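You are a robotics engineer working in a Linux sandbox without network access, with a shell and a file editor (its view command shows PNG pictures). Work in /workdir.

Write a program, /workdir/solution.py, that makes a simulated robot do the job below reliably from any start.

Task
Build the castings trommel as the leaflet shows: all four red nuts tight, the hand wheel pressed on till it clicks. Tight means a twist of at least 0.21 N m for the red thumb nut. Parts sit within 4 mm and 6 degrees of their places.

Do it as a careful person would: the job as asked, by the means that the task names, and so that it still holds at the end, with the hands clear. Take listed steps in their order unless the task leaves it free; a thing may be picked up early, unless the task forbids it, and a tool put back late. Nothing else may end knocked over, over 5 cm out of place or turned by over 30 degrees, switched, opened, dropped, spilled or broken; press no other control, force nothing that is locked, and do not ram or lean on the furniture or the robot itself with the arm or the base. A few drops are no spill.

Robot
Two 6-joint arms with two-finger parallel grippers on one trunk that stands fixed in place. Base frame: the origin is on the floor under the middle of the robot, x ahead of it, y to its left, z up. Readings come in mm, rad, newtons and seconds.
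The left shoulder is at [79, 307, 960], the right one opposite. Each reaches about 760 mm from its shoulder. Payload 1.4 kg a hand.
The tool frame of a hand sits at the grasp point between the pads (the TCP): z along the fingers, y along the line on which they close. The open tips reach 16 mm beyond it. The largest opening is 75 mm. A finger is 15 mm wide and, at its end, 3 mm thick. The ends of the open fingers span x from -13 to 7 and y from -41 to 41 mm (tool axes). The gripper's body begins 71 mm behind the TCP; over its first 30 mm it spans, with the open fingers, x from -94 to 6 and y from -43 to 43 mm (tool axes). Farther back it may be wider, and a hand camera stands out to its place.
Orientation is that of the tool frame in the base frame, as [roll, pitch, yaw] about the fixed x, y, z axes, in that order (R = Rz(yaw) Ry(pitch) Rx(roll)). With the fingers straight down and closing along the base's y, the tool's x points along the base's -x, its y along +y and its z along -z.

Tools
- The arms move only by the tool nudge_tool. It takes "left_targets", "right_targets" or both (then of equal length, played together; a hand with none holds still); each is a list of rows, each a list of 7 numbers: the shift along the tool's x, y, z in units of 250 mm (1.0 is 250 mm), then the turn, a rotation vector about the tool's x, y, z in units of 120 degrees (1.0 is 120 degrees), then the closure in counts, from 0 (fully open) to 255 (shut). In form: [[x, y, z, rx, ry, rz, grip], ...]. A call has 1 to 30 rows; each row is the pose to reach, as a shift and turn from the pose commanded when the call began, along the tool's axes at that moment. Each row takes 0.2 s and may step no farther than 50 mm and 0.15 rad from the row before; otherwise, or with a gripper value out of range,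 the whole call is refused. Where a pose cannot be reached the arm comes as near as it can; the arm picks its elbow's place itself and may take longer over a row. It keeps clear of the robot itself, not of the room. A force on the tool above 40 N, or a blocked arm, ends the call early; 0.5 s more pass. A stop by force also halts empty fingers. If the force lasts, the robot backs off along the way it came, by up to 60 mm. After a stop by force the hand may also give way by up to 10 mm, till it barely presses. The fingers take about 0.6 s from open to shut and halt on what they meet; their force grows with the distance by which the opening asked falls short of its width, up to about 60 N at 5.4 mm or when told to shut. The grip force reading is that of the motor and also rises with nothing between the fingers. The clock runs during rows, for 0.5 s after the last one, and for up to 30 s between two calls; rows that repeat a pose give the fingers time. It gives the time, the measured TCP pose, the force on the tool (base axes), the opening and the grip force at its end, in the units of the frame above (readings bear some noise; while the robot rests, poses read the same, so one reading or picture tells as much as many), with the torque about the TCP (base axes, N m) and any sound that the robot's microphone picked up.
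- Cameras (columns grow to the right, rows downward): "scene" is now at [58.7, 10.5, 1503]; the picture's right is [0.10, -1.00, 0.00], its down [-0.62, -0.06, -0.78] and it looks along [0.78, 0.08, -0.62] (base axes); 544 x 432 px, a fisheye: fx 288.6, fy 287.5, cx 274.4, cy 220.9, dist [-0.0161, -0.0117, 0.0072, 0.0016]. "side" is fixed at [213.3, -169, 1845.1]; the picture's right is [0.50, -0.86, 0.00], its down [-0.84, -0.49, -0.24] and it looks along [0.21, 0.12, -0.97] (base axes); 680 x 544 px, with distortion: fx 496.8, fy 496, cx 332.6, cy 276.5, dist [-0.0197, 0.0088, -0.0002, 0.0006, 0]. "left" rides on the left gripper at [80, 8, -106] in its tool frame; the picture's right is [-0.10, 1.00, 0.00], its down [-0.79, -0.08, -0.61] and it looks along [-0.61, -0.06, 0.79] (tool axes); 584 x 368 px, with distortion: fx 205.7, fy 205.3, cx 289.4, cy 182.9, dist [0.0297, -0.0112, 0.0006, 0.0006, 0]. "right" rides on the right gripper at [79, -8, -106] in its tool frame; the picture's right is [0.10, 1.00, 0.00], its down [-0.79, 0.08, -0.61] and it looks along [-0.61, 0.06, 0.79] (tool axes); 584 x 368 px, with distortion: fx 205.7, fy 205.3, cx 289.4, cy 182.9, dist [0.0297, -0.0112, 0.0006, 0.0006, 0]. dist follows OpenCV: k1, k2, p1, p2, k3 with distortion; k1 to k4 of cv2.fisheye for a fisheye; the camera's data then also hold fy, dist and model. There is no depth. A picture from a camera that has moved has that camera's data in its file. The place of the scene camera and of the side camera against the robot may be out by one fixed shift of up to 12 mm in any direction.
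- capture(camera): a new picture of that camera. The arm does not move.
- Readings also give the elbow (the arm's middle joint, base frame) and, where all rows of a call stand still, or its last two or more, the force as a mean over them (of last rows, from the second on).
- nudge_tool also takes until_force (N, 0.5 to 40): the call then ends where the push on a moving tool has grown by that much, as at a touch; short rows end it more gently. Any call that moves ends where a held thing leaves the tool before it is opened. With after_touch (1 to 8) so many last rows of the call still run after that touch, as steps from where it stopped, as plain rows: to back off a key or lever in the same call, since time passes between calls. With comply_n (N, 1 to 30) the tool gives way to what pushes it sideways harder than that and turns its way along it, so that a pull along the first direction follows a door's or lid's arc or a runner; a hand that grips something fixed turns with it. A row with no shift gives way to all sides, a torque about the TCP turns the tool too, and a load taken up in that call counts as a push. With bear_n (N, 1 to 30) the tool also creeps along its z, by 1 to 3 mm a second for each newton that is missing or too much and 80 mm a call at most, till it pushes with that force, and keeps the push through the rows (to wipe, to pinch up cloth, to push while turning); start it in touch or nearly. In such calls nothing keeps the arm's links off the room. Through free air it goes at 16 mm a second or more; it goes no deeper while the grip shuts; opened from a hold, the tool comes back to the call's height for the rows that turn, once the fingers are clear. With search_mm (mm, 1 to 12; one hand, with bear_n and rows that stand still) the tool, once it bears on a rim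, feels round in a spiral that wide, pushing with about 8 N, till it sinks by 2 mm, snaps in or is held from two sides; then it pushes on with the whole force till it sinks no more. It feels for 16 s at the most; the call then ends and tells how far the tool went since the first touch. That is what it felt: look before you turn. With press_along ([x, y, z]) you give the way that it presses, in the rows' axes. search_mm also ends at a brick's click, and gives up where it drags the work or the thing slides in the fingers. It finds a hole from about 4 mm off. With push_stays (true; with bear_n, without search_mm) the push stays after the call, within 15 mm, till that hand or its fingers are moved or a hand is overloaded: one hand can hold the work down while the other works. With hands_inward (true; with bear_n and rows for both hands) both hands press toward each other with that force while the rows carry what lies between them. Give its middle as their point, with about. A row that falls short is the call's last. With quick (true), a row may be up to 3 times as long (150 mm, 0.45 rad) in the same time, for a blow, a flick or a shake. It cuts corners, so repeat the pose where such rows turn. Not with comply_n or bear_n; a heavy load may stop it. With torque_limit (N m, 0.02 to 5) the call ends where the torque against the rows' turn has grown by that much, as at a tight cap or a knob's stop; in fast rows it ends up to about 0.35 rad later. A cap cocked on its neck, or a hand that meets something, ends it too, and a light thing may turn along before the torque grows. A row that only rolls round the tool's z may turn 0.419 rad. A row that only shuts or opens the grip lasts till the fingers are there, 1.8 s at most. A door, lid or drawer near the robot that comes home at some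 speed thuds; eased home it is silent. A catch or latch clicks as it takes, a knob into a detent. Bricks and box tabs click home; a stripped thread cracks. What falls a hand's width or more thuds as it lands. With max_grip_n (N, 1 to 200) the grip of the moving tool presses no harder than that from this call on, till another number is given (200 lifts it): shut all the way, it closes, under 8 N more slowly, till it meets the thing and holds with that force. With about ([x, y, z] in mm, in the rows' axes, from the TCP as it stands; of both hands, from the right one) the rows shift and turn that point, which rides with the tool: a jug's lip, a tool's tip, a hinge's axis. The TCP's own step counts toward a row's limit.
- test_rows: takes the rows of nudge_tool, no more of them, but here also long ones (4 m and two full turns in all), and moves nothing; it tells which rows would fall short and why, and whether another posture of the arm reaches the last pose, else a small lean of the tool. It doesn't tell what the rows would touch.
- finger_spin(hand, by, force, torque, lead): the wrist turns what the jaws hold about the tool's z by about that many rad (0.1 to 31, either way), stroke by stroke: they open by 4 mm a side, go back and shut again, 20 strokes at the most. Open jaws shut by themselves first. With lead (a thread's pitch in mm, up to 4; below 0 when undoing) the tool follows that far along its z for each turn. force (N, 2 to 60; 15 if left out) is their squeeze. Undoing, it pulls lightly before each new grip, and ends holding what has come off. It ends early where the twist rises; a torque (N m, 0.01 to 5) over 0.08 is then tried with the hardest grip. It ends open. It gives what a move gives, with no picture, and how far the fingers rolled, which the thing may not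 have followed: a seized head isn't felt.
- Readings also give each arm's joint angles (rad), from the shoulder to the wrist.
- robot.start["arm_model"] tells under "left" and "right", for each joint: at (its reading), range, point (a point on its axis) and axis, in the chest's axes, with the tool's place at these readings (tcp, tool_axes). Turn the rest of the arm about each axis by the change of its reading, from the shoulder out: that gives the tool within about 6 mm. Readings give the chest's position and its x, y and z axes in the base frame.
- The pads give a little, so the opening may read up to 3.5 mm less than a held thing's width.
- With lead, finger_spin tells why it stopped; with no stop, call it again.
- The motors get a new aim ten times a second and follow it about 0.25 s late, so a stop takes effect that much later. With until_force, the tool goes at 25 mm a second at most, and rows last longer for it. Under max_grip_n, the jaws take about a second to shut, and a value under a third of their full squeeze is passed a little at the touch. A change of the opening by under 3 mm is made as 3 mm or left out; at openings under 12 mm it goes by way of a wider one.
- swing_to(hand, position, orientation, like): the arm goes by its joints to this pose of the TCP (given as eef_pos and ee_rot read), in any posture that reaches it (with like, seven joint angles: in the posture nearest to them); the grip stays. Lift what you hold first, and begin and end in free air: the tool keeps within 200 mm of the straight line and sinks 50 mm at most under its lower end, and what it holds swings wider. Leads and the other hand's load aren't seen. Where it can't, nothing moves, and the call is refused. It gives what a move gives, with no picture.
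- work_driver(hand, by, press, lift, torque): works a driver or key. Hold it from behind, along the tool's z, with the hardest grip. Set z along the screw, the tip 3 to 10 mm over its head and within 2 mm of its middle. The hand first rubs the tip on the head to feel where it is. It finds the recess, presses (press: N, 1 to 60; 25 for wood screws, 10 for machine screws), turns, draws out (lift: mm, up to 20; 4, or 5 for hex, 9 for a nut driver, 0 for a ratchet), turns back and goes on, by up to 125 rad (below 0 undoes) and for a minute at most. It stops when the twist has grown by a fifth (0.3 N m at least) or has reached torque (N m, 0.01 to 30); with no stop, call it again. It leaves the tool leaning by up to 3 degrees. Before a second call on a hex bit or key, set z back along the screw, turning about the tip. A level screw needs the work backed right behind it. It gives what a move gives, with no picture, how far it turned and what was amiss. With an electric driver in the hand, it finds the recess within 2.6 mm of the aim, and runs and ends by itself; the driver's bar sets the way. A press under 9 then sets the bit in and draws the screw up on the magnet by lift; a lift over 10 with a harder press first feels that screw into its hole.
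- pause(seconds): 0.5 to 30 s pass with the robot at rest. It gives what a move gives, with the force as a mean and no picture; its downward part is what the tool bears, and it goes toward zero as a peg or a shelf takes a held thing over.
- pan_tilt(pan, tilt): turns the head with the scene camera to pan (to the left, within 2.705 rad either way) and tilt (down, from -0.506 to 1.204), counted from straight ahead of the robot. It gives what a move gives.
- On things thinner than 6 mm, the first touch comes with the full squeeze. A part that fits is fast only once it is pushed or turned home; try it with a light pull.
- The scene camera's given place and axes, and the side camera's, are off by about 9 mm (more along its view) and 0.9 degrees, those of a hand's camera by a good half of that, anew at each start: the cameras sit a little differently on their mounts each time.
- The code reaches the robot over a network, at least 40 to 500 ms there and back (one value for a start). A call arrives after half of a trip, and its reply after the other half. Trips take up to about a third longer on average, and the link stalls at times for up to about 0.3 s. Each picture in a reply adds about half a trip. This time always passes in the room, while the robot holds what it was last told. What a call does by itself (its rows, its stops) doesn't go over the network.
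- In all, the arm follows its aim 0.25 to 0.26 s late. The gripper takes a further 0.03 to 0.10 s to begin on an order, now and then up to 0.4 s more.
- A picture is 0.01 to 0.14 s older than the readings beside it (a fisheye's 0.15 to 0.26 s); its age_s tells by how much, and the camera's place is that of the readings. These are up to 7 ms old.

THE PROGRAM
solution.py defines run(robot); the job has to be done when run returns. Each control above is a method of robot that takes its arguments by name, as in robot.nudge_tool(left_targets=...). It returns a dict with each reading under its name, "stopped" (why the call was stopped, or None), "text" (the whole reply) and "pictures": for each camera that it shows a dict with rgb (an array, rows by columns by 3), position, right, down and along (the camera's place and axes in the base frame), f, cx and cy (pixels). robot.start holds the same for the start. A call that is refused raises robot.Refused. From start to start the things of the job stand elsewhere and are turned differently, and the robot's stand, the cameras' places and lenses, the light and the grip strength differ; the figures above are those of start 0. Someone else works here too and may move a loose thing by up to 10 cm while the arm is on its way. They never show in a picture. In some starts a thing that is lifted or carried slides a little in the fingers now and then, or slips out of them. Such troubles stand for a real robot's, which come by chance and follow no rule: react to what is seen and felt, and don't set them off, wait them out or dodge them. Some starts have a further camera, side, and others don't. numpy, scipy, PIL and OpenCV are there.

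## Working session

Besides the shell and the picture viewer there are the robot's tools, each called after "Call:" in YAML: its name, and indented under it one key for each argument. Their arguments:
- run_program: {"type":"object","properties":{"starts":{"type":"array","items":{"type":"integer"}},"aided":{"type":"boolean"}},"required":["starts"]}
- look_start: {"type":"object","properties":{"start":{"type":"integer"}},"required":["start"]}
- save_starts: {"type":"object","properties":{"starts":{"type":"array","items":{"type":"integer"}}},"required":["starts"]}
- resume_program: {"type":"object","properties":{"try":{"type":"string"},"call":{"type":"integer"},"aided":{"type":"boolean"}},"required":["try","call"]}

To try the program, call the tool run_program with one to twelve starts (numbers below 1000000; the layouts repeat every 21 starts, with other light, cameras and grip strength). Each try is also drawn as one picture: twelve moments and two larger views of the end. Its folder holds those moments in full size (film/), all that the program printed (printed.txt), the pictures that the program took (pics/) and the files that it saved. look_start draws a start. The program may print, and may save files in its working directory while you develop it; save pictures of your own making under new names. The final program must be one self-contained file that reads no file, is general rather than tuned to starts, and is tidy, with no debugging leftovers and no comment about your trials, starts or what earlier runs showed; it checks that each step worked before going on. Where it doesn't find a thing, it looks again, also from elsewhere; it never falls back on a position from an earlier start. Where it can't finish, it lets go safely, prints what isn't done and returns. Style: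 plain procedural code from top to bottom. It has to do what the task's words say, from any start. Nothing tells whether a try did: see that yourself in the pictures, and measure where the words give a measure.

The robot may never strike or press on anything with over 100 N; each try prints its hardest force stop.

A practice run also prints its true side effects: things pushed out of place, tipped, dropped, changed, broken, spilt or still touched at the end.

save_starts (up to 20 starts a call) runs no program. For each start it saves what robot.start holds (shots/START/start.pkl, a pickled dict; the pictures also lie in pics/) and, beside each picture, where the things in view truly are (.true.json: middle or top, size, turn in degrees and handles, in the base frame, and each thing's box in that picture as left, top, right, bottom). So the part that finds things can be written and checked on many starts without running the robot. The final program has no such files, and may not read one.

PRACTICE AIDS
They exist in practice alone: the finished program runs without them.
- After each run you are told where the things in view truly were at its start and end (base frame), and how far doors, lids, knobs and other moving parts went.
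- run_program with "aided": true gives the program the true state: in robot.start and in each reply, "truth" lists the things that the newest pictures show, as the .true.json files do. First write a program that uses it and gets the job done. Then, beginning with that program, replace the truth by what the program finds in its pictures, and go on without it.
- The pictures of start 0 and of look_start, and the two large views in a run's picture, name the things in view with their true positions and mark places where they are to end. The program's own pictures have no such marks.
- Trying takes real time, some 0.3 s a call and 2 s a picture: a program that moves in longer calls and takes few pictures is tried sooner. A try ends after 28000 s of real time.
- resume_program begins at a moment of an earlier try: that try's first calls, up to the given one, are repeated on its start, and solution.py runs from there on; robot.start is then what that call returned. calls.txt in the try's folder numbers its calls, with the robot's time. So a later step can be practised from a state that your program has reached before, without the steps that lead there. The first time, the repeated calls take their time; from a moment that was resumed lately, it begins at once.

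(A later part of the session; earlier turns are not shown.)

Call:
run_program:
  starts: [0,1,2,3,4,5,6,7,8,9,10,11]
  aided: true

```text
start 0: the program ran to its end; ended at 96 s after 50 calls; force stops 0; side effects: none; picture: runs/007_start0/film.png
truly, at the start (base frame, mm): trommel bed plate middle [530.0, -30.0, 810.0], turned -90.0 degrees; roller stand middle [393.0, 178.0, 775.0], turned -92.0 degrees; white brush post middle [513.0, -230.0, 796.0], turned -92.0 degrees; roller stand middle [392.0, 262.0, 775.0], turned -104.0 degrees; white brush post middle [511.0, -280.0, 796.0], turned -92.0 degrees; yellow roller middle [505.0, 177.0, 769.0], turned -92.0 degrees; yellow roller middle [507.0, 239.0, 769.0], turned -92.0 degrees; yellow roller middle [571.0, 174.0, 769.0], turned -92.0 degrees; yellow roller middle [573.0, 236.0, 769.0], turned -92.0 degrees; black catch pan middle [373.0, -496.0, 764.0], turned -172.0 degrees; orange catch pan middle [403.0, -362.0, 765.0], turned -92.0 degrees; white catch pan middle [490.0, -481.0, 765.0], turned 52.0 degrees; mesh brush middle [650.0, -399.0, 757.0], turned -15.0 degrees; mesh drum middle [598.0, 377.0, 851.0], turned 178.0 degrees; feed hopper middle [439.0, 425.0, 814.0], turned -144.0 degrees; red thumb nut middle [660.0, -213.0, 757.0], turned -105.0 degrees
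truly, at the end (base frame, mm): trommel bed plate middle [530.0, -30.0, 810.0], turned -90.0 degrees; roller stand middle [393.0, 178.0, 775.0], turned -92.0 degrees; white brush post middle [513.0, -230.0, 796.0], turned -92.0 degrees; roller stand middle [392.0, 262.0, 775.0], turned -104.0 degrees; white brush post middle [511.0, -280.0, 796.0], turned -92.0 degrees; yellow roller middle [505.0, 177.0, 769.0], turned -92.0 degrees; yellow roller middle [507.0, 239.0, 769.0], turned -92.0 degrees; yellow roller middle [571.0, 174.0, 769.0], turned -92.0 degrees; yellow roller middle [573.0, 236.0, 769.0], turned -92.0 degrees; black catch pan middle [373.0, -496.0, 764.0], turned -172.0 degrees; orange catch pan middle [403.0, -362.0, 765.0], turned -92.0 degrees; white catch pan middle [490.0, -481.0, 765.0], turned 52.0 degrees; mesh brush middle [650.0, -399.0, 757.0], turned -15.0 degrees; mesh drum middle [545.0, 344.0, 851.0], turned 178.0 degrees; feed hopper middle [439.0, 425.0, 814.0], turned -144.0 degrees; red thumb nut middle [660.0, -213.0, 757.0], turned -105.0 degrees
began 1798106732.4319847
survey 41.151931285858154 28.9
all 105.63223576545715

start 1: the program ran to its end; ended at 97 s after 50 calls; force stops 0; side effects: none; picture: runs/007_start1/film.png
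truly, at the start (base frame, mm): trommel bed plate middle [530.0, 70.0, 810.0], turned -90.0 degrees; roller stand middle [366.0, 235.0, 766.0], turned -120.0 degrees; white brush post middle [489.0, -132.0, 796.0], turned -87.0 degrees; roller stand middle [393.0, 382.0, 775.0], turned -93.0 degrees; white brush post middle [491.0, -182.0, 796.0], turned -87.0 degrees; yellow roller middle [501.0, 316.0, 769.0], turned -93.0 degrees; yellow roller middle [505.0, 378.0, 769.0], turned -93.0 degrees; yellow roller middle [567.0, 313.0, 769.0], turned -93.0 degrees; yellow roller middle [570.0, 375.0, 769.0], turned -93.0 degrees; black catch pan middle [402.0, -376.0, 765.0], turned 79.0 degrees; orange catch pan middle [390.0, -272.0, 765.0], turned -87.0 degrees; white catch pan middle [535.0, -365.0, 765.0], turned -87.0 degrees; mesh brush middle [630.0, -273.0, 757.0], turned 99.0 degrees; mesh drum middle [576.0, 534.0, 851.0], turned -58.0 degrees; feed hopper middle [652.0, 373.0, 814.0], turned 131.0 degrees; red thumb nut middle [337.0, -127.0, 757.0], turned -125.0 degrees
truly, at the end (base frame, mm): trommel bed plate middle [530.0, 70.0, 810.0], turned -90.0 degrees; roller stand middle [366.0, 235.0, 766.0], turned -120.0 degrees; white brush post middle [489.0, -132.0, 796.0], turned -87.0 degrees; roller stand middle [393.0, 382.0, 775.0], turned -93.0 degrees; white brush post middle [491.0, -182.0, 796.0], turned -87.0 degrees; yellow roller middle [501.0, 316.0, 769.0], turned -93.0 degrees; yellow roller middle [505.0, 378.0, 769.0], turned -93.0 degrees; yellow roller middle [567.0, 313.0, 769.0], turned -93.0 degrees; yellow roller middle [570.0, 375.0, 769.0], turned -93.0 degrees; black catch pan middle [402.0, -376.0, 765.0], turned 79.0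 degrees; orange catch pan middle [390.0, -272.0, 765.0], turned -87.0 degrees; white catch pan middle [535.0, -365.0, 765.0], turned -87.0 degrees; mesh brush middle [630.0, -273.0, 757.0], turned 99.0 degrees; mesh drum middle [576.0, 534.0, 851.0], turned -58.0 degrees; feed hopper middle [652.0, 373.0, 814.0], turned 131.0 degrees; red thumb nut middle [337.0, -127.0, 757.0], turned -125.0 degrees
began 1798106696.8508236
survey 41.91015291213989 28.9
all 106.06711769104004

start 2: the program ran to its end; ended at 94 s after 50 calls; force stops 0; side effects: none; picture: runs/007_start2/film.png
truly, at the start (base frame, mm): trommel bed plate middle [530.0, 70.0, 810.0], turned -90.0 degrees; roller stand middle [410.0, 267.0, 775.0], turned -90.0 degrees; white brush post middle [510.0, -127.0, 796.0], turned -90.0 degrees; roller stand middle [394.0, 381.0, 775.0], turned 90.0 degrees; white brush post middle [510.0, -177.0, 796.0], turned -90.0 degrees; yellow roller middle [521.0, 270.0, 769.0], turned -90.0 degrees; yellow roller middle [521.0, 332.0, 769.0], turned -90.0 degrees; yellow roller middle [587.0, 270.0, 769.0], turned -90.0 degrees; yellow roller middle [587.0, 332.0, 769.0], turned -90.0 degrees; black catch pan middle [369.0, -394.0, 764.0], turned -142.0 degrees; orange catch pan middle [405.0, -263.0, 765.0], turned -90.0 degrees; white catch pan middle [498.0, -356.0, 765.0], turned -62.0 degrees; mesh brush middle [656.0, -249.0, 757.0], turned -90.0 degrees; mesh drum middle [575.0, 485.0, 851.0], turned 18.0 degrees; feed hopper middle [427.0, 489.0, 814.0], turned -14.0 degrees; red thumb nut middle [460.0, -154.0, 757.0], turned 82.0 degrees
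truly, at the end (base frame, mm): trommel bed plate middle [530.0, 70.0, 810.0], turned -90.0 degrees; roller stand middle [410.0, 267.0, 775.0], turned -90.0 degrees; white brush post middle [510.0, -127.0, 796.0], turned -90.0 degrees; roller stand middle [394.0, 381.0, 775.0], turned 90.0 degrees; white brush post middle [510.0, -177.0, 796.0], turned -90.0 degrees; yellow roller middle [521.0, 270.0, 769.0], turned -90.0 degrees; yellow roller middle [521.0, 332.0, 769.0], turned -90.0 degrees; yellow roller middle [587.0, 270.0, 769.0], turned -90.0 degrees; yellow roller middle [587.0, 332.0, 769.0], turned -90.0 degrees; black catch pan middle [369.0, -394.0, 764.0], turned -142.0 degrees; orange catch pan middle [405.0, -263.0, 765.0], turned -90.0 degrees; white catch pan middle [498.0, -356.0, 765.0], turned -62.0 degrees; mesh brush middle [656.0, -249.0, 757.0], turned -90.0 degrees; mesh drum middle [575.0, 485.0, 851.0], turned 18.0 degrees; feed hopper middle [427.0, 489.0, 814.0], turned -14.0 degrees; red thumb nut middle [460.0, -154.0, 757.0], turned 82.0 degrees
began 1798106694.9163954
survey 42.75455951690674 28.0
all 106.68230485916138

start 3: the program ran to its end; ended at 100 s after 50 calls; force stops 0; side effects: none; picture: runs/007_start3/film.png
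truly, at the start (base frame, mm): trommel bed plate middle [466.0, 172.0, 810.0], turned -90.0 degrees; roller stand middle [364.0, 369.0, 775.0], turned -89.0 degrees; white brush post middle [460.0, -27.0, 796.0], turned -90.0 degrees; roller stand middle [363.0, 431.0, 775.0], turned -89.0 degrees; white brush post middle [460.0, -77.0, 796.0], turned -90.0 degrees; yellow roller middle [475.0, 374.0, 769.0], turned -89.0 degrees; yellow roller middle [474.0, 436.0, 769.0], turned -89.0 degrees; yellow roller middle [541.0, 376.0, 769.0], turned -89.0 degrees; yellow roller middle [540.0, 438.0, 769.0], turned -89.0 degrees; black catch pan middle [321.0, -269.0, 765.0], turned -65.0 degrees; orange catch pan middle [355.0, -163.0, 765.0], turned -90.0 degrees; white catch pan middle [517.0, -260.0, 765.0], turned 119.0 degrees; mesh brush middle [620.0, -247.0, 757.0], turned -86.0 degrees; mesh drum middle [605.0, 545.0, 851.0], turned -61.0 degrees; feed hopper middle [382.0, 621.0, 814.0], turned 96.0 degrees; red thumb nut middle [309.0, -14.0, 757.0], turned 30.0 degrees
truly, at the end (base frame, mm): trommel bed plate middle [466.0, 172.0, 810.0], turned -90.0 degrees; roller stand middle [364.0, 369.0, 775.0], turned -89.0 degrees; white brush post middle [460.0, -27.0, 796.0], turned -90.0 degrees; roller stand middle [363.0, 431.0, 775.0], turned -89.0 degrees; white brush post middle [460.0, -77.0, 796.0], turned -90.0 degrees; yellow roller middle [475.0, 374.0, 769.0], turned -89.0 degrees; yellow roller middle [474.0, 436.0, 769.0], turned -89.0 degrees; yellow roller middle [541.0, 376.0, 769.0], turned -89.0 degrees; yellow roller middle [540.0, 438.0, 769.0], turned -89.0 degrees; black catch pan middle [321.0, -269.0, 765.0], turned -65.0 degrees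; orange catch pan middle [355.0, -163.0, 765.0], turned -90.0 degrees; white catch pan middle [517.0, -260.0, 765.0], turned 119.0 degrees; mesh brush middle [620.0, -247.0, 757.0], turned -86.0 degrees; mesh drum middle [605.0, 545.0, 851.0], turned -61.0 degrees; feed hopper middle [382.0, 621.0, 814.0], turned 96.0 degrees; red thumb nut middle [309.0, -14.0, 757.0], turned 30.0 degrees
began 1798106733.9824677
survey 41.23417282104492 30.3
all 107.62869262695312

start 4: the program ran to its end; ended at 31 s after 22 calls; force stops 0; side effects: none; picture: runs/007_start4/film.png
truly, at the start (base frame, mm): trommel bed plate middle [530.0, 70.0, 810.0], turned -90.0 degrees; roller stand middle [410.0, 267.0, 775.0], turned -90.0 degrees; white brush post middle [510.0, -127.0, 796.0], turned -90.0 degrees; roller stand middle [327.0, 460.0, 773.0], turned 161.0 degrees; white brush post middle [510.0, -177.0, 796.0], turned -90.0 degrees; yellow roller middle [521.0, 270.0, 769.0], turned -90.0 degrees; yellow roller middle [521.0, 332.0, 769.0], turned -90.0 degrees; yellow roller middle [587.0, 270.0, 769.0], turned -90.0 degrees; yellow roller middle [587.0, 332.0, 769.0], turned -90.0 degrees; black catch pan middle [449.0, -375.0, 765.0], turned 161.0 degrees; orange catch pan middle [392.0, -259.0, 765.0], turned 86.0 degrees; white catch pan middle [594.0, -356.0, 765.0], turned -114.0 degrees; mesh brush middle [654.0, -225.0, 757.0], turned -90.0 degrees; mesh drum middle [703.0, 443.0, 849.0], turned -125.0 degrees; feed hopper middle [388.0, 338.0, 814.0], turned -103.0 degrees; red thumb nut middle [372.0, -127.0, 757.0], turned -90.0 degrees
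truly, at the end (base frame, mm): trommel bed plate middle [530.0, 70.0, 810.0], turned -90.0 degrees; roller stand middle [410.0, 267.0, 775.0], turned -90.0 degrees; white brush post middle [510.0, -127.0, 796.0], turned -90.0 degrees; roller stand middle [327.0, 460.0, 773.0], turned 161.0 degrees; white brush post middle [510.0, -177.0, 796.0], turned -90.0 degrees; yellow roller middle [521.0, 270.0, 769.0], turned -90.0 degrees; yellow roller middle [521.0, 332.0, 769.0], turned -90.0 degrees; yellow roller middle [587.0, 270.0, 769.0], turned -90.0 degrees; yellow roller middle [587.0, 332.0, 769.0], turned -90.0 degrees; black catch pan middle [449.0, -375.0, 765.0], turned 161.0 degrees; orange catch pan middle [392.0, -259.0, 765.0], turned 86.0 degrees; white catch pan middle [594.0, -356.0, 765.0], turned -114.0 degrees; mesh brush middle [654.0, -225.0, 757.0], turned -90.0 degrees; mesh drum middle [703.0, 443.0, 849.0], turned -125.0 degrees; feed hopper middle [388.0, 338.0, 814.0], turned -103.0 degrees; red thumb nut middle [372.0, -127.0, 757.0], turned -90.0 degrees
began 1798106695.661351
survey 44.48204445838928 31.0
all 44.48209238052368

start 5: the program ran to its end; ended at 29 s after 22 calls; force stops 0; side effects: none; picture: runs/007_start5/film.png
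truly, at the start (base frame, mm): trommel bed plate middle [480.0, 120.0, 810.0], turned -90.0 degrees; roller stand middle [305.0, 570.0, 775.0], turned -29.0 degrees; white brush post middle [460.0, -77.0, 796.0], turned -90.0 degrees; roller stand middle [337.0, 423.0, 775.0], turned -65.0 degrees; white brush post middle [460.0, -127.0, 796.0], turned -90.0 degrees; yellow roller middle [476.0, 351.0, 769.0], turned -91.0 degrees; yellow roller middle [477.0, 413.0, 769.0], turned -91.0 degrees; yellow roller middle [542.0, 350.0, 769.0], turned -91.0 degrees; yellow roller middle [543.0, 412.0, 769.0], turned -91.0 degrees; black catch pan middle [322.0, -332.0, 765.0], turned -172.0 degrees; orange catch pan middle [355.0, -213.0, 765.0], turned -90.0 degrees; white catch pan middle [468.0, -294.0, 765.0], turned -173.0 degrees; mesh brush middle [630.0, -253.0, 757.0], turned 65.0 degrees; mesh drum middle [504.0, 527.0, 851.0], turned 166.0 degrees; feed hopper middle [387.0, 523.0, 814.0], turned -91.0 degrees; red thumb nut middle [578.0, -104.0, 757.0], turned 138.0 degrees
truly, at the end (base frame, mm): trommel bed plate middle [480.0, 120.0, 810.0], turned -90.0 degrees; roller stand middle [305.0, 570.0, 775.0], turned -29.0 degrees; white brush post middle [460.0, -77.0, 796.0], turned -90.0 degrees; roller stand middle [337.0, 423.0, 775.0], turned -65.0 degrees; white brush post middle [460.0, -127.0, 796.0], turned -90.0 degrees; yellow roller middle [476.0, 351.0, 769.0], turned -91.0 degrees; yellow roller middle [477.0, 413.0, 769.0], turned -91.0 degrees; yellow roller middle [542.0, 350.0, 769.0], turned -91.0 degrees; yellow roller middle [543.0, 412.0, 769.0], turned -91.0 degrees; black catch pan middle [322.0, -332.0, 765.0], turned -172.0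 degrees; orange catch pan middle [355.0, -213.0, 765.0], turned -90.0 degrees; white catch pan middle [468.0, -294.0, 765.0], turned -173.0 degrees; mesh brush middle [630.0, -253.0, 757.0], turned 65.0 degrees; mesh drum middle [504.0, 527.0, 851.0], turned 166.0 degrees; feed hopper middle [387.0, 523.0, 814.0], turned -91.0 degrees; red thumb nut middle [578.0, -104.0, 757.0], turned 138.0 degrees
began 1798106696.419265
survey 41.61624097824097 28.4
all 41.616288900375366

start 6: the program ran to its end; ended at 27 s after 22 calls; force stops 0; side effects: none; picture: runs/007_start6/film.png
truly, at the start (base frame, mm): trommel bed plate middle [530.0, 20.0, 810.0], turned -90.0 degrees; roller stand middle [340.0, 185.0, 775.0], turned -1.0 degrees; white brush post middle [489.0, -200.0, 796.0], turned -87.0 degrees; roller stand middle [408.0, 300.0, 775.0], turned 0.0 degrees; white brush post middle [492.0, -250.0, 796.0], turned -87.0 degrees; yellow roller middle [504.0, 217.0, 769.0], turned -90.0 degrees; yellow roller middle [504.0, 279.0, 769.0], turned -90.0 degrees; yellow roller middle [570.0, 217.0, 769.0], turned -90.0 degrees; yellow roller middle [570.0, 279.0, 769.0], turned -90.0 degrees; black catch pan middle [432.0, -420.0, 765.0], turned 96.0 degrees; orange catch pan middle [392.0, -342.0, 765.0], turned -87.0 degrees; white catch pan middle [651.0, -419.0, 765.0], turned 102.0 degrees; mesh brush middle [613.0, -245.0, 757.0], turned 99.0 degrees; mesh drum middle [599.0, 497.0, 849.0], turned 146.0 degrees; feed hopper middle [366.0, 575.0, 764.0], turned -126.0 degrees; red thumb nut middle [375.0, -142.0, 748.0], turned -89.0 degrees
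truly, at the end (base frame, mm): trommel bed plate middle [530.0, 20.0, 810.0], turned -90.0 degrees; roller stand middle [340.0, 185.0, 775.0], turned -1.0 degrees; white brush post middle [489.0, -200.0, 796.0], turned -87.0 degrees; roller stand middle [408.0, 300.0, 775.0], turned 0.0 degrees; white brush post middle [492.0, -250.0, 796.0], turned -87.0 degrees; yellow roller middle [504.0, 217.0, 769.0], turned -90.0 degrees; yellow roller middle [504.0, 279.0, 769.0], turned -90.0 degrees; yellow roller middle [570.0, 217.0, 769.0], turned -90.0 degrees; yellow roller middle [570.0, 279.0, 769.0], turned -90.0 degrees; black catch pan middle [432.0, -420.0, 765.0], turned 96.0 degrees; orange catch pan middle [392.0, -342.0, 765.0], turned -87.0 degrees; white catch pan middle [651.0, -419.0, 765.0], turned 102.0 degrees; mesh brush middle [613.0, -245.0, 757.0], turned 99.0 degrees; mesh drum middle [599.0, 497.0, 849.0], turned 146.0 degrees; feed hopper middle [366.0, 575.0, 764.0], turned -126.0 degrees; red thumb nut middle [375.0, -142.0, 748.0], turned -89.0 degrees
began 1798106734.4931831
survey 38.54287266731262 27.2
all 38.54292368888855

start 7: the program ran to its end; ended at 29 s after 22 calls; force stops 0; side effects: none; picture: runs/007_start7/film.png
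truly, at the start (base frame, mm): trommel bed plate middle [502.0, 28.0, 810.0], turned 8.0 degrees; roller stand middle [399.0, 216.0, 775.0], turned -89.0 degrees; white brush post middle [505.0, -172.0, 796.0], turned -93.0 degrees; roller stand middle [346.0, 361.0, 775.0], turned 177.0 degrees; white brush post middle [503.0, -222.0, 796.0], turned -93.0 degrees; yellow roller middle [510.0, 221.0, 769.0], turned -89.0 degrees; yellow roller middle [509.0, 283.0, 769.0], turned -89.0 degrees; yellow roller middle [576.0, 222.0, 769.0], turned -89.0 degrees; yellow roller middle [575.0, 284.0, 769.0], turned -89.0 degrees; black catch pan middle [390.0, -393.0, 765.0], turned -93.0 degrees; orange catch pan middle [394.0, -303.0, 765.0], turned -93.0 degrees; white catch pan middle [530.0, -408.0, 765.0], turned -93.0 degrees; mesh brush middle [663.0, -271.0, 757.0], turned 178.0 degrees; mesh drum middle [539.0, 387.0, 851.0], turned 110.0 degrees; feed hopper middle [412.0, 332.0, 814.0], turned 97.0 degrees; red thumb nut middle [444.0, -148.0, 757.0], turned -28.0 degrees
truly, at the end (base frame, mm): trommel bed plate middle [502.0, 28.0, 810.0], turned 8.0 degrees; roller stand middle [399.0, 216.0, 775.0], turned -89.0 degrees; white brush post middle [505.0, -172.0, 796.0], turned -93.0 degrees; roller stand middle [346.0, 361.0, 775.0], turned 177.0 degrees; white brush post middle [503.0, -222.0, 796.0], turned -93.0 degrees; yellow roller middle [510.0, 221.0, 769.0], turned -89.0 degrees; yellow roller middle [509.0, 283.0, 769.0], turned -89.0 degrees; yellow roller middle [576.0, 222.0, 769.0], turned -89.0 degrees; yellow roller middle [575.0, 284.0, 769.0], turned -89.0 degrees; black catch pan middle [390.0, -393.0, 765.0], turned -93.0 degrees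; orange catch pan middle [394.0, -303.0, 765.0], turned -93.0 degrees; white catch pan middle [530.0, -408.0, 765.0], turned -93.0 degrees; mesh brush middle [663.0, -271.0, 757.0], turned 178.0 degrees; mesh drum middle [539.0, 387.0, 851.0], turned 110.0 degrees; feed hopper middle [412.0, 332.0, 814.0], turned 97.0 degrees; red thumb nut middle [444.0, -148.0, 757.0], turned -28.0 degrees
began 1798106765.2286413
survey 38.32701778411865 29.1
all 38.32705879211426

start 8: the program ran to its end; ended at 31 s after 22 calls; force stops 0; side effects: none; picture: runs/007_start8/film.png
truly, at the start (base frame, mm): trommel bed plate middle [501.0, 107.0, 810.0], turned 10.0 degrees; roller stand middle [424.0, 275.0, 775.0], turned -72.0 degrees; white brush post middle [510.0, -128.0, 796.0], turned -89.0 degrees; roller stand middle [353.0, 396.0, 775.0], turned -166.0 degrees; white brush post middle [511.0, -178.0, 796.0], turned -89.0 degrees; yellow roller middle [521.0, 270.0, 769.0], turned -90.0 degrees; yellow roller middle [521.0, 332.0, 769.0], turned -90.0 degrees; yellow roller middle [587.0, 270.0, 769.0], turned -90.0 degrees; yellow roller middle [587.0, 332.0, 769.0], turned -90.0 degrees; black catch pan middle [351.0, -381.0, 765.0], turned -165.0 degrees; orange catch pan middle [407.0, -265.0, 765.0], turned -89.0 degrees; white catch pan middle [499.0, -392.0, 765.0], turned -134.0 degrees; mesh brush middle [655.0, -224.0, 757.0], turned -89.0 degrees; mesh drum middle [623.0, 469.0, 851.0], turned 5.0 degrees; feed hopper middle [419.0, 509.0, 814.0], turned -114.0 degrees; red thumb nut middle [391.0, -96.0, 752.0], turned 126.0 degrees
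truly, at the end (base frame, mm): trommel bed plate middle [501.0, 107.0, 810.0], turned 10.0 degrees; roller stand middle [424.0, 275.0, 775.0], turned -72.0 degrees; white brush post middle [510.0, -128.0, 796.0], turned -89.0 degrees; roller stand middle [353.0, 396.0, 775.0], turned -166.0 degrees; white brush post middle [511.0, -178.0, 796.0], turned -89.0 degrees; yellow roller middle [521.0, 270.0, 769.0], turned -90.0 degrees; yellow roller middle [521.0, 332.0, 769.0], turned -90.0 degrees; yellow roller middle [587.0, 270.0, 769.0], turned -90.0 degrees; yellow roller middle [587.0, 332.0, 769.0], turned -90.0 degrees; black catch pan middle [351.0, -381.0, 765.0], turned -165.0 degrees; orange catch pan middle [407.0, -265.0, 765.0], turned -89.0 degrees; white catch pan middle [499.0, -392.0, 765.0], turned -134.0 degrees; mesh brush middle [655.0, -224.0, 757.0], turned -89.0 degrees; mesh drum middle [623.0, 469.0, 851.0], turned 5.0 degrees; feed hopper middle [419.0, 509.0, 814.0], turned -114.0 degrees; red thumb nut middle [391.0, -96.0, 752.0], turned 126.0 degrees
began 1798106729.508832
survey 41.86434245109558 31.0
all 41.864391803741455

start 9: the program ran to its end; ended at 28 s after 22 calls; force stops 0; side effects: none; picture: runs/007_start9/film.png
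truly, at the start (base frame, mm): trommel bed plate middle [468.0, 69.0, 810.0], turned 11.0 degrees; roller stand middle [316.0, 244.0, 775.0], turned -119.0 degrees; white brush post middle [443.0, -110.0, 796.0], turned -91.0 degrees; roller stand middle [354.0, 322.0, 775.0], turned 59.0 degrees; white brush post middle [442.0, -160.0, 796.0], turned -91.0 degrees; yellow roller middle [469.0, 246.0, 769.0], turned -90.0 degrees; yellow roller middle [468.0, 308.0, 769.0], turned -90.0 degrees; yellow roller middle [535.0, 246.0, 769.0], turned -90.0 degrees; yellow roller middle [534.0, 308.0, 769.0], turned -90.0 degrees; black catch pan middle [344.0, -362.0, 765.0], turned 124.0 degrees; orange catch pan middle [336.0, -245.0, 765.0], turned -91.0 degrees; white catch pan middle [558.0, -380.0, 764.0], turned 133.0 degrees; mesh brush middle [588.0, -260.0, 757.0], turned -164.0 degrees; mesh drum middle [567.0, 476.0, 851.0], turned 7.0 degrees; feed hopper middle [302.0, 449.0, 814.0], turned -172.0 degrees; red thumb nut middle [305.0, -109.0, 757.0], turned -91.0 degrees
truly, at the end (base frame, mm): trommel bed plate middle [468.0, 69.0, 810.0], turned 11.0 degrees; roller stand middle [316.0, 244.0, 775.0], turned -119.0 degrees; white brush post middle [443.0, -110.0, 796.0], turned -91.0 degrees; roller stand middle [354.0, 322.0, 775.0], turned 59.0 degrees; white brush post middle [442.0, -160.0, 796.0], turned -91.0 degrees; yellow roller middle [469.0, 246.0, 769.0], turned -90.0 degrees; yellow roller middle [468.0, 308.0, 769.0], turned -90.0 degrees; yellow roller middle [535.0, 246.0, 769.0], turned -90.0 degrees; yellow roller middle [534.0, 308.0, 769.0], turned -90.0 degrees; black catch pan middle [344.0, -362.0, 765.0], turned 124.0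 degrees; orange catch pan middle [336.0, -245.0, 765.0], turned -91.0 degrees; white catch pan middle [558.0, -380.0, 764.0], turned 133.0 degrees; mesh brush middle [588.0, -260.0, 757.0], turned -164.0 degrees; mesh drum middle [567.0, 476.0, 851.0], turned 7.0 degrees; feed hopper middle [302.0, 449.0, 814.0], turned -172.0 degrees; red thumb nut middle [305.0, -109.0, 757.0], turned -91.0 degrees
began 1798106762.0125942
survey 36.95089769363403 27.8
all 36.950949907302856

start 10: the program ran to its end; ended at 36 s after 22 calls; force stops 0; side effects: none; picture: runs/007_start10/film.png
truly, at the start (base frame, mm): trommel bed plate middle [504.0, 24.0, 810.0], turned -170.0 degrees; roller stand middle [405.0, 249.0, 775.0], turned 20.0 degrees; white brush post middle [508.0, -147.0, 796.0], turned -90.0 degrees; roller stand middle [410.0, 492.0, 755.0], turned 88.0 degrees; white brush post middle [508.0, -197.0, 796.0], turned -90.0 degrees; yellow roller middle [515.0, 185.0, 769.0], turned -90.0 degrees; yellow roller middle [516.0, 247.0, 769.0], turned -90.0 degrees; yellow roller middle [581.0, 185.0, 769.0], turned -90.0 degrees; yellow roller middle [582.0, 247.0, 769.0], turned -90.0 degrees; black catch pan middle [402.0, -390.0, 765.0], turned -106.0 degrees; orange catch pan middle [403.0, -283.0, 765.0], turned -90.0 degrees; white catch pan middle [647.0, -417.0, 764.0], turned -30.0 degrees; mesh brush middle [652.0, -245.0, 757.0], turned -90.0 degrees; mesh drum middle [562.0, 392.0, 851.0], turned -1.0 degrees; feed hopper middle [692.0, 309.0, 805.0], turned 30.0 degrees; red thumb nut middle [340.0, -148.0, 757.0], turned 3.0 degrees
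truly, at the end (base frame, mm): trommel bed plate middle [504.0, 24.0, 810.0], turned -170.0 degrees; roller stand middle [405.0, 249.0, 775.0], turned 20.0 degrees; white brush post middle [508.0, -147.0, 796.0], turned -90.0 degrees; roller stand middle [410.0, 492.0, 755.0], turned 88.0 degrees; white brush post middle [508.0, -197.0, 796.0], turned -90.0 degrees; yellow roller middle [515.0, 185.0, 769.0], turned -90.0 degrees; yellow roller middle [516.0, 247.0, 769.0], turned -90.0 degrees; yellow roller middle [581.0, 185.0, 769.0], turned -90.0 degrees; yellow roller middle [582.0, 247.0, 769.0], turned -90.0 degrees; black catch pan middle [402.0, -390.0, 765.0], turned -106.0 degrees; orange catch pan middle [403.0, -283.0, 765.0], turned -90.0 degrees; white catch pan middle [647.0, -417.0, 764.0], turned -30.0 degrees; mesh brush middle [652.0, -245.0, 757.0], turned -90.0 degrees; mesh drum middle [562.0, 392.0, 851.0], turned -1.0 degrees; feed hopper middle [692.0, 309.0, 805.0], turned 30.0 degrees; red thumb nut middle [340.0, -148.0, 757.0], turned 3.0 degrees
began 1798106769.2139938
survey 42.93203783035278 35.0
all 42.93207669258118

start 11: the program ran to its end; ended at 29 s after 22 calls; force stops 0; side effects: none; picture: runs/007_start11/film.png
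truly, at the start (base frame, mm): trommel bed plate middle [454.0, 18.0, 810.0], turned -89.0 degrees; roller stand middle [310.0, 217.0, 775.0], turned -90.0 degrees; white brush post middle [410.0, -177.0, 796.0], turned -90.0 degrees; roller stand middle [270.0, 285.0, 775.0], turned 96.0 degrees; white brush post middle [410.0, -227.0, 796.0], turned -90.0 degrees; yellow roller middle [421.0, 220.0, 769.0], turned -90.0 degrees; yellow roller middle [421.0, 282.0, 769.0], turned -90.0 degrees; yellow roller middle [487.0, 220.0, 769.0], turned -90.0 degrees; yellow roller middle [487.0, 282.0, 769.0], turned -90.0 degrees; black catch pan middle [315.0, -414.0, 765.0], turned 75.0 degrees; orange catch pan middle [305.0, -313.0, 765.0], turned -90.0 degrees; white catch pan middle [461.0, -433.0, 765.0], turned 53.0 degrees; mesh brush middle [571.0, -405.0, 757.0], turned 91.0 degrees; mesh drum middle [507.0, 499.0, 849.0], turned -78.0 degrees; feed hopper middle [252.0, 426.0, 814.0], turned -65.0 degrees; red thumb nut middle [272.0, -177.0, 757.0], turned -90.0 degrees
truly, at the end (base frame, mm): trommel bed plate middle [454.0, 18.0, 810.0], turned -89.0 degrees; roller stand middle [310.0, 217.0, 775.0], turned -90.0 degrees; white brush post middle [410.0, -177.0, 796.0], turned -90.0 degrees; roller stand middle [270.0, 285.0, 775.0], turned 96.0 degrees; white brush post middle [410.0, -227.0, 796.0], turned -90.0 degrees; yellow roller middle [421.0, 220.0, 769.0], turned -90.0 degrees; yellow roller middle [421.0, 282.0, 769.0], turned -90.0 degrees; yellow roller middle [487.0, 220.0, 769.0], turned -90.0 degrees; yellow roller middle [487.0, 282.0, 769.0], turned -90.0 degrees; black catch pan middle [315.0, -414.0, 765.0], turned 75.0 degrees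; orange catch pan middle [305.0, -313.0, 765.0], turned -90.0 degrees; white catch pan middle [461.0, -433.0, 765.0], turned 53.0 degrees; mesh brush middle [571.0, -405.0, 757.0], turned 91.0 degrees; mesh drum middle [507.0, 499.0, 849.0], turned -78.0 degrees; feed hopper middle [252.0, 426.0, 814.0], turned -65.0 degrees; red thumb nut middle [272.0, -177.0, 757.0], turned -90.0 degrees
began 1798106767.6975243
survey 38.539414405822754 28.4
all 38.53945827484131
```

```bash
cd /workdir; head -5 runs/0{07,08,09,1}*/printed.txt
```

```text
==> runs/007_start0/printed.txt <==
began 1798106732.4319847
survey 41.151931285858154 28.9
all 105.63223576545715

==> runs/007_start1/printed.txt <==
began 1798106696.8508236
survey 41.91015291213989 28.9
all 106.06711769104004

==> runs/007_start10/printed.txt <==
began 1798106769.2139938
survey 42.93203783035278 35.0
all 42.93207669258118

==> runs/007_start11/printed.txt <==
began 1798106767.6975243
survey 38.539414405822754 28.4
all 38.53945827484131

==> runs/007_start2/printed.txt <==
began 1798106694.9163954
survey 42.75455951690674 28.0
all 106.68230485916138

==> runs/007_start3/printed.txt <==
began 1798106733.9824677
survey 41.23417282104492 30.3
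all 107.62869262695312

==> runs/007_start4/printed.txt <==
began 1798106695.661351
survey 44.48204445838928 31.0
all 44.48209238052368

==> runs/007_start5/printed.txt <==
began 1798106696.419265
survey 41.61624097824097 28.4
all 41.616288900375366

==> runs/007_start6/printed.txt <==
began 1798106734.4931831
survey 38.54287266731262 27.2
all 38.54292368888855

==> runs/007_start7/printed.txt <==
began 1798106765.2286413
survey 38.32701778411865 29.1
all 38.32705879211426

==> runs/007_start8/printed.txt <==
began 1798106729.508832
survey 41.86434245109558 31.0
all 41.864391803741455

==> runs/007_start9/printed.txt <==
began 1798106762.0125942
survey 36.95089769363403 27.8
all 36.950949907302856head: cannot open 'runs/008*/printed.txt' for reading: No such file or directory
head: cannot open 'runs/009*/printed.txt' for reading: No such file or directory
head: cannot open 'runs/01*/printed.txt' for reading: No such file or directory
```

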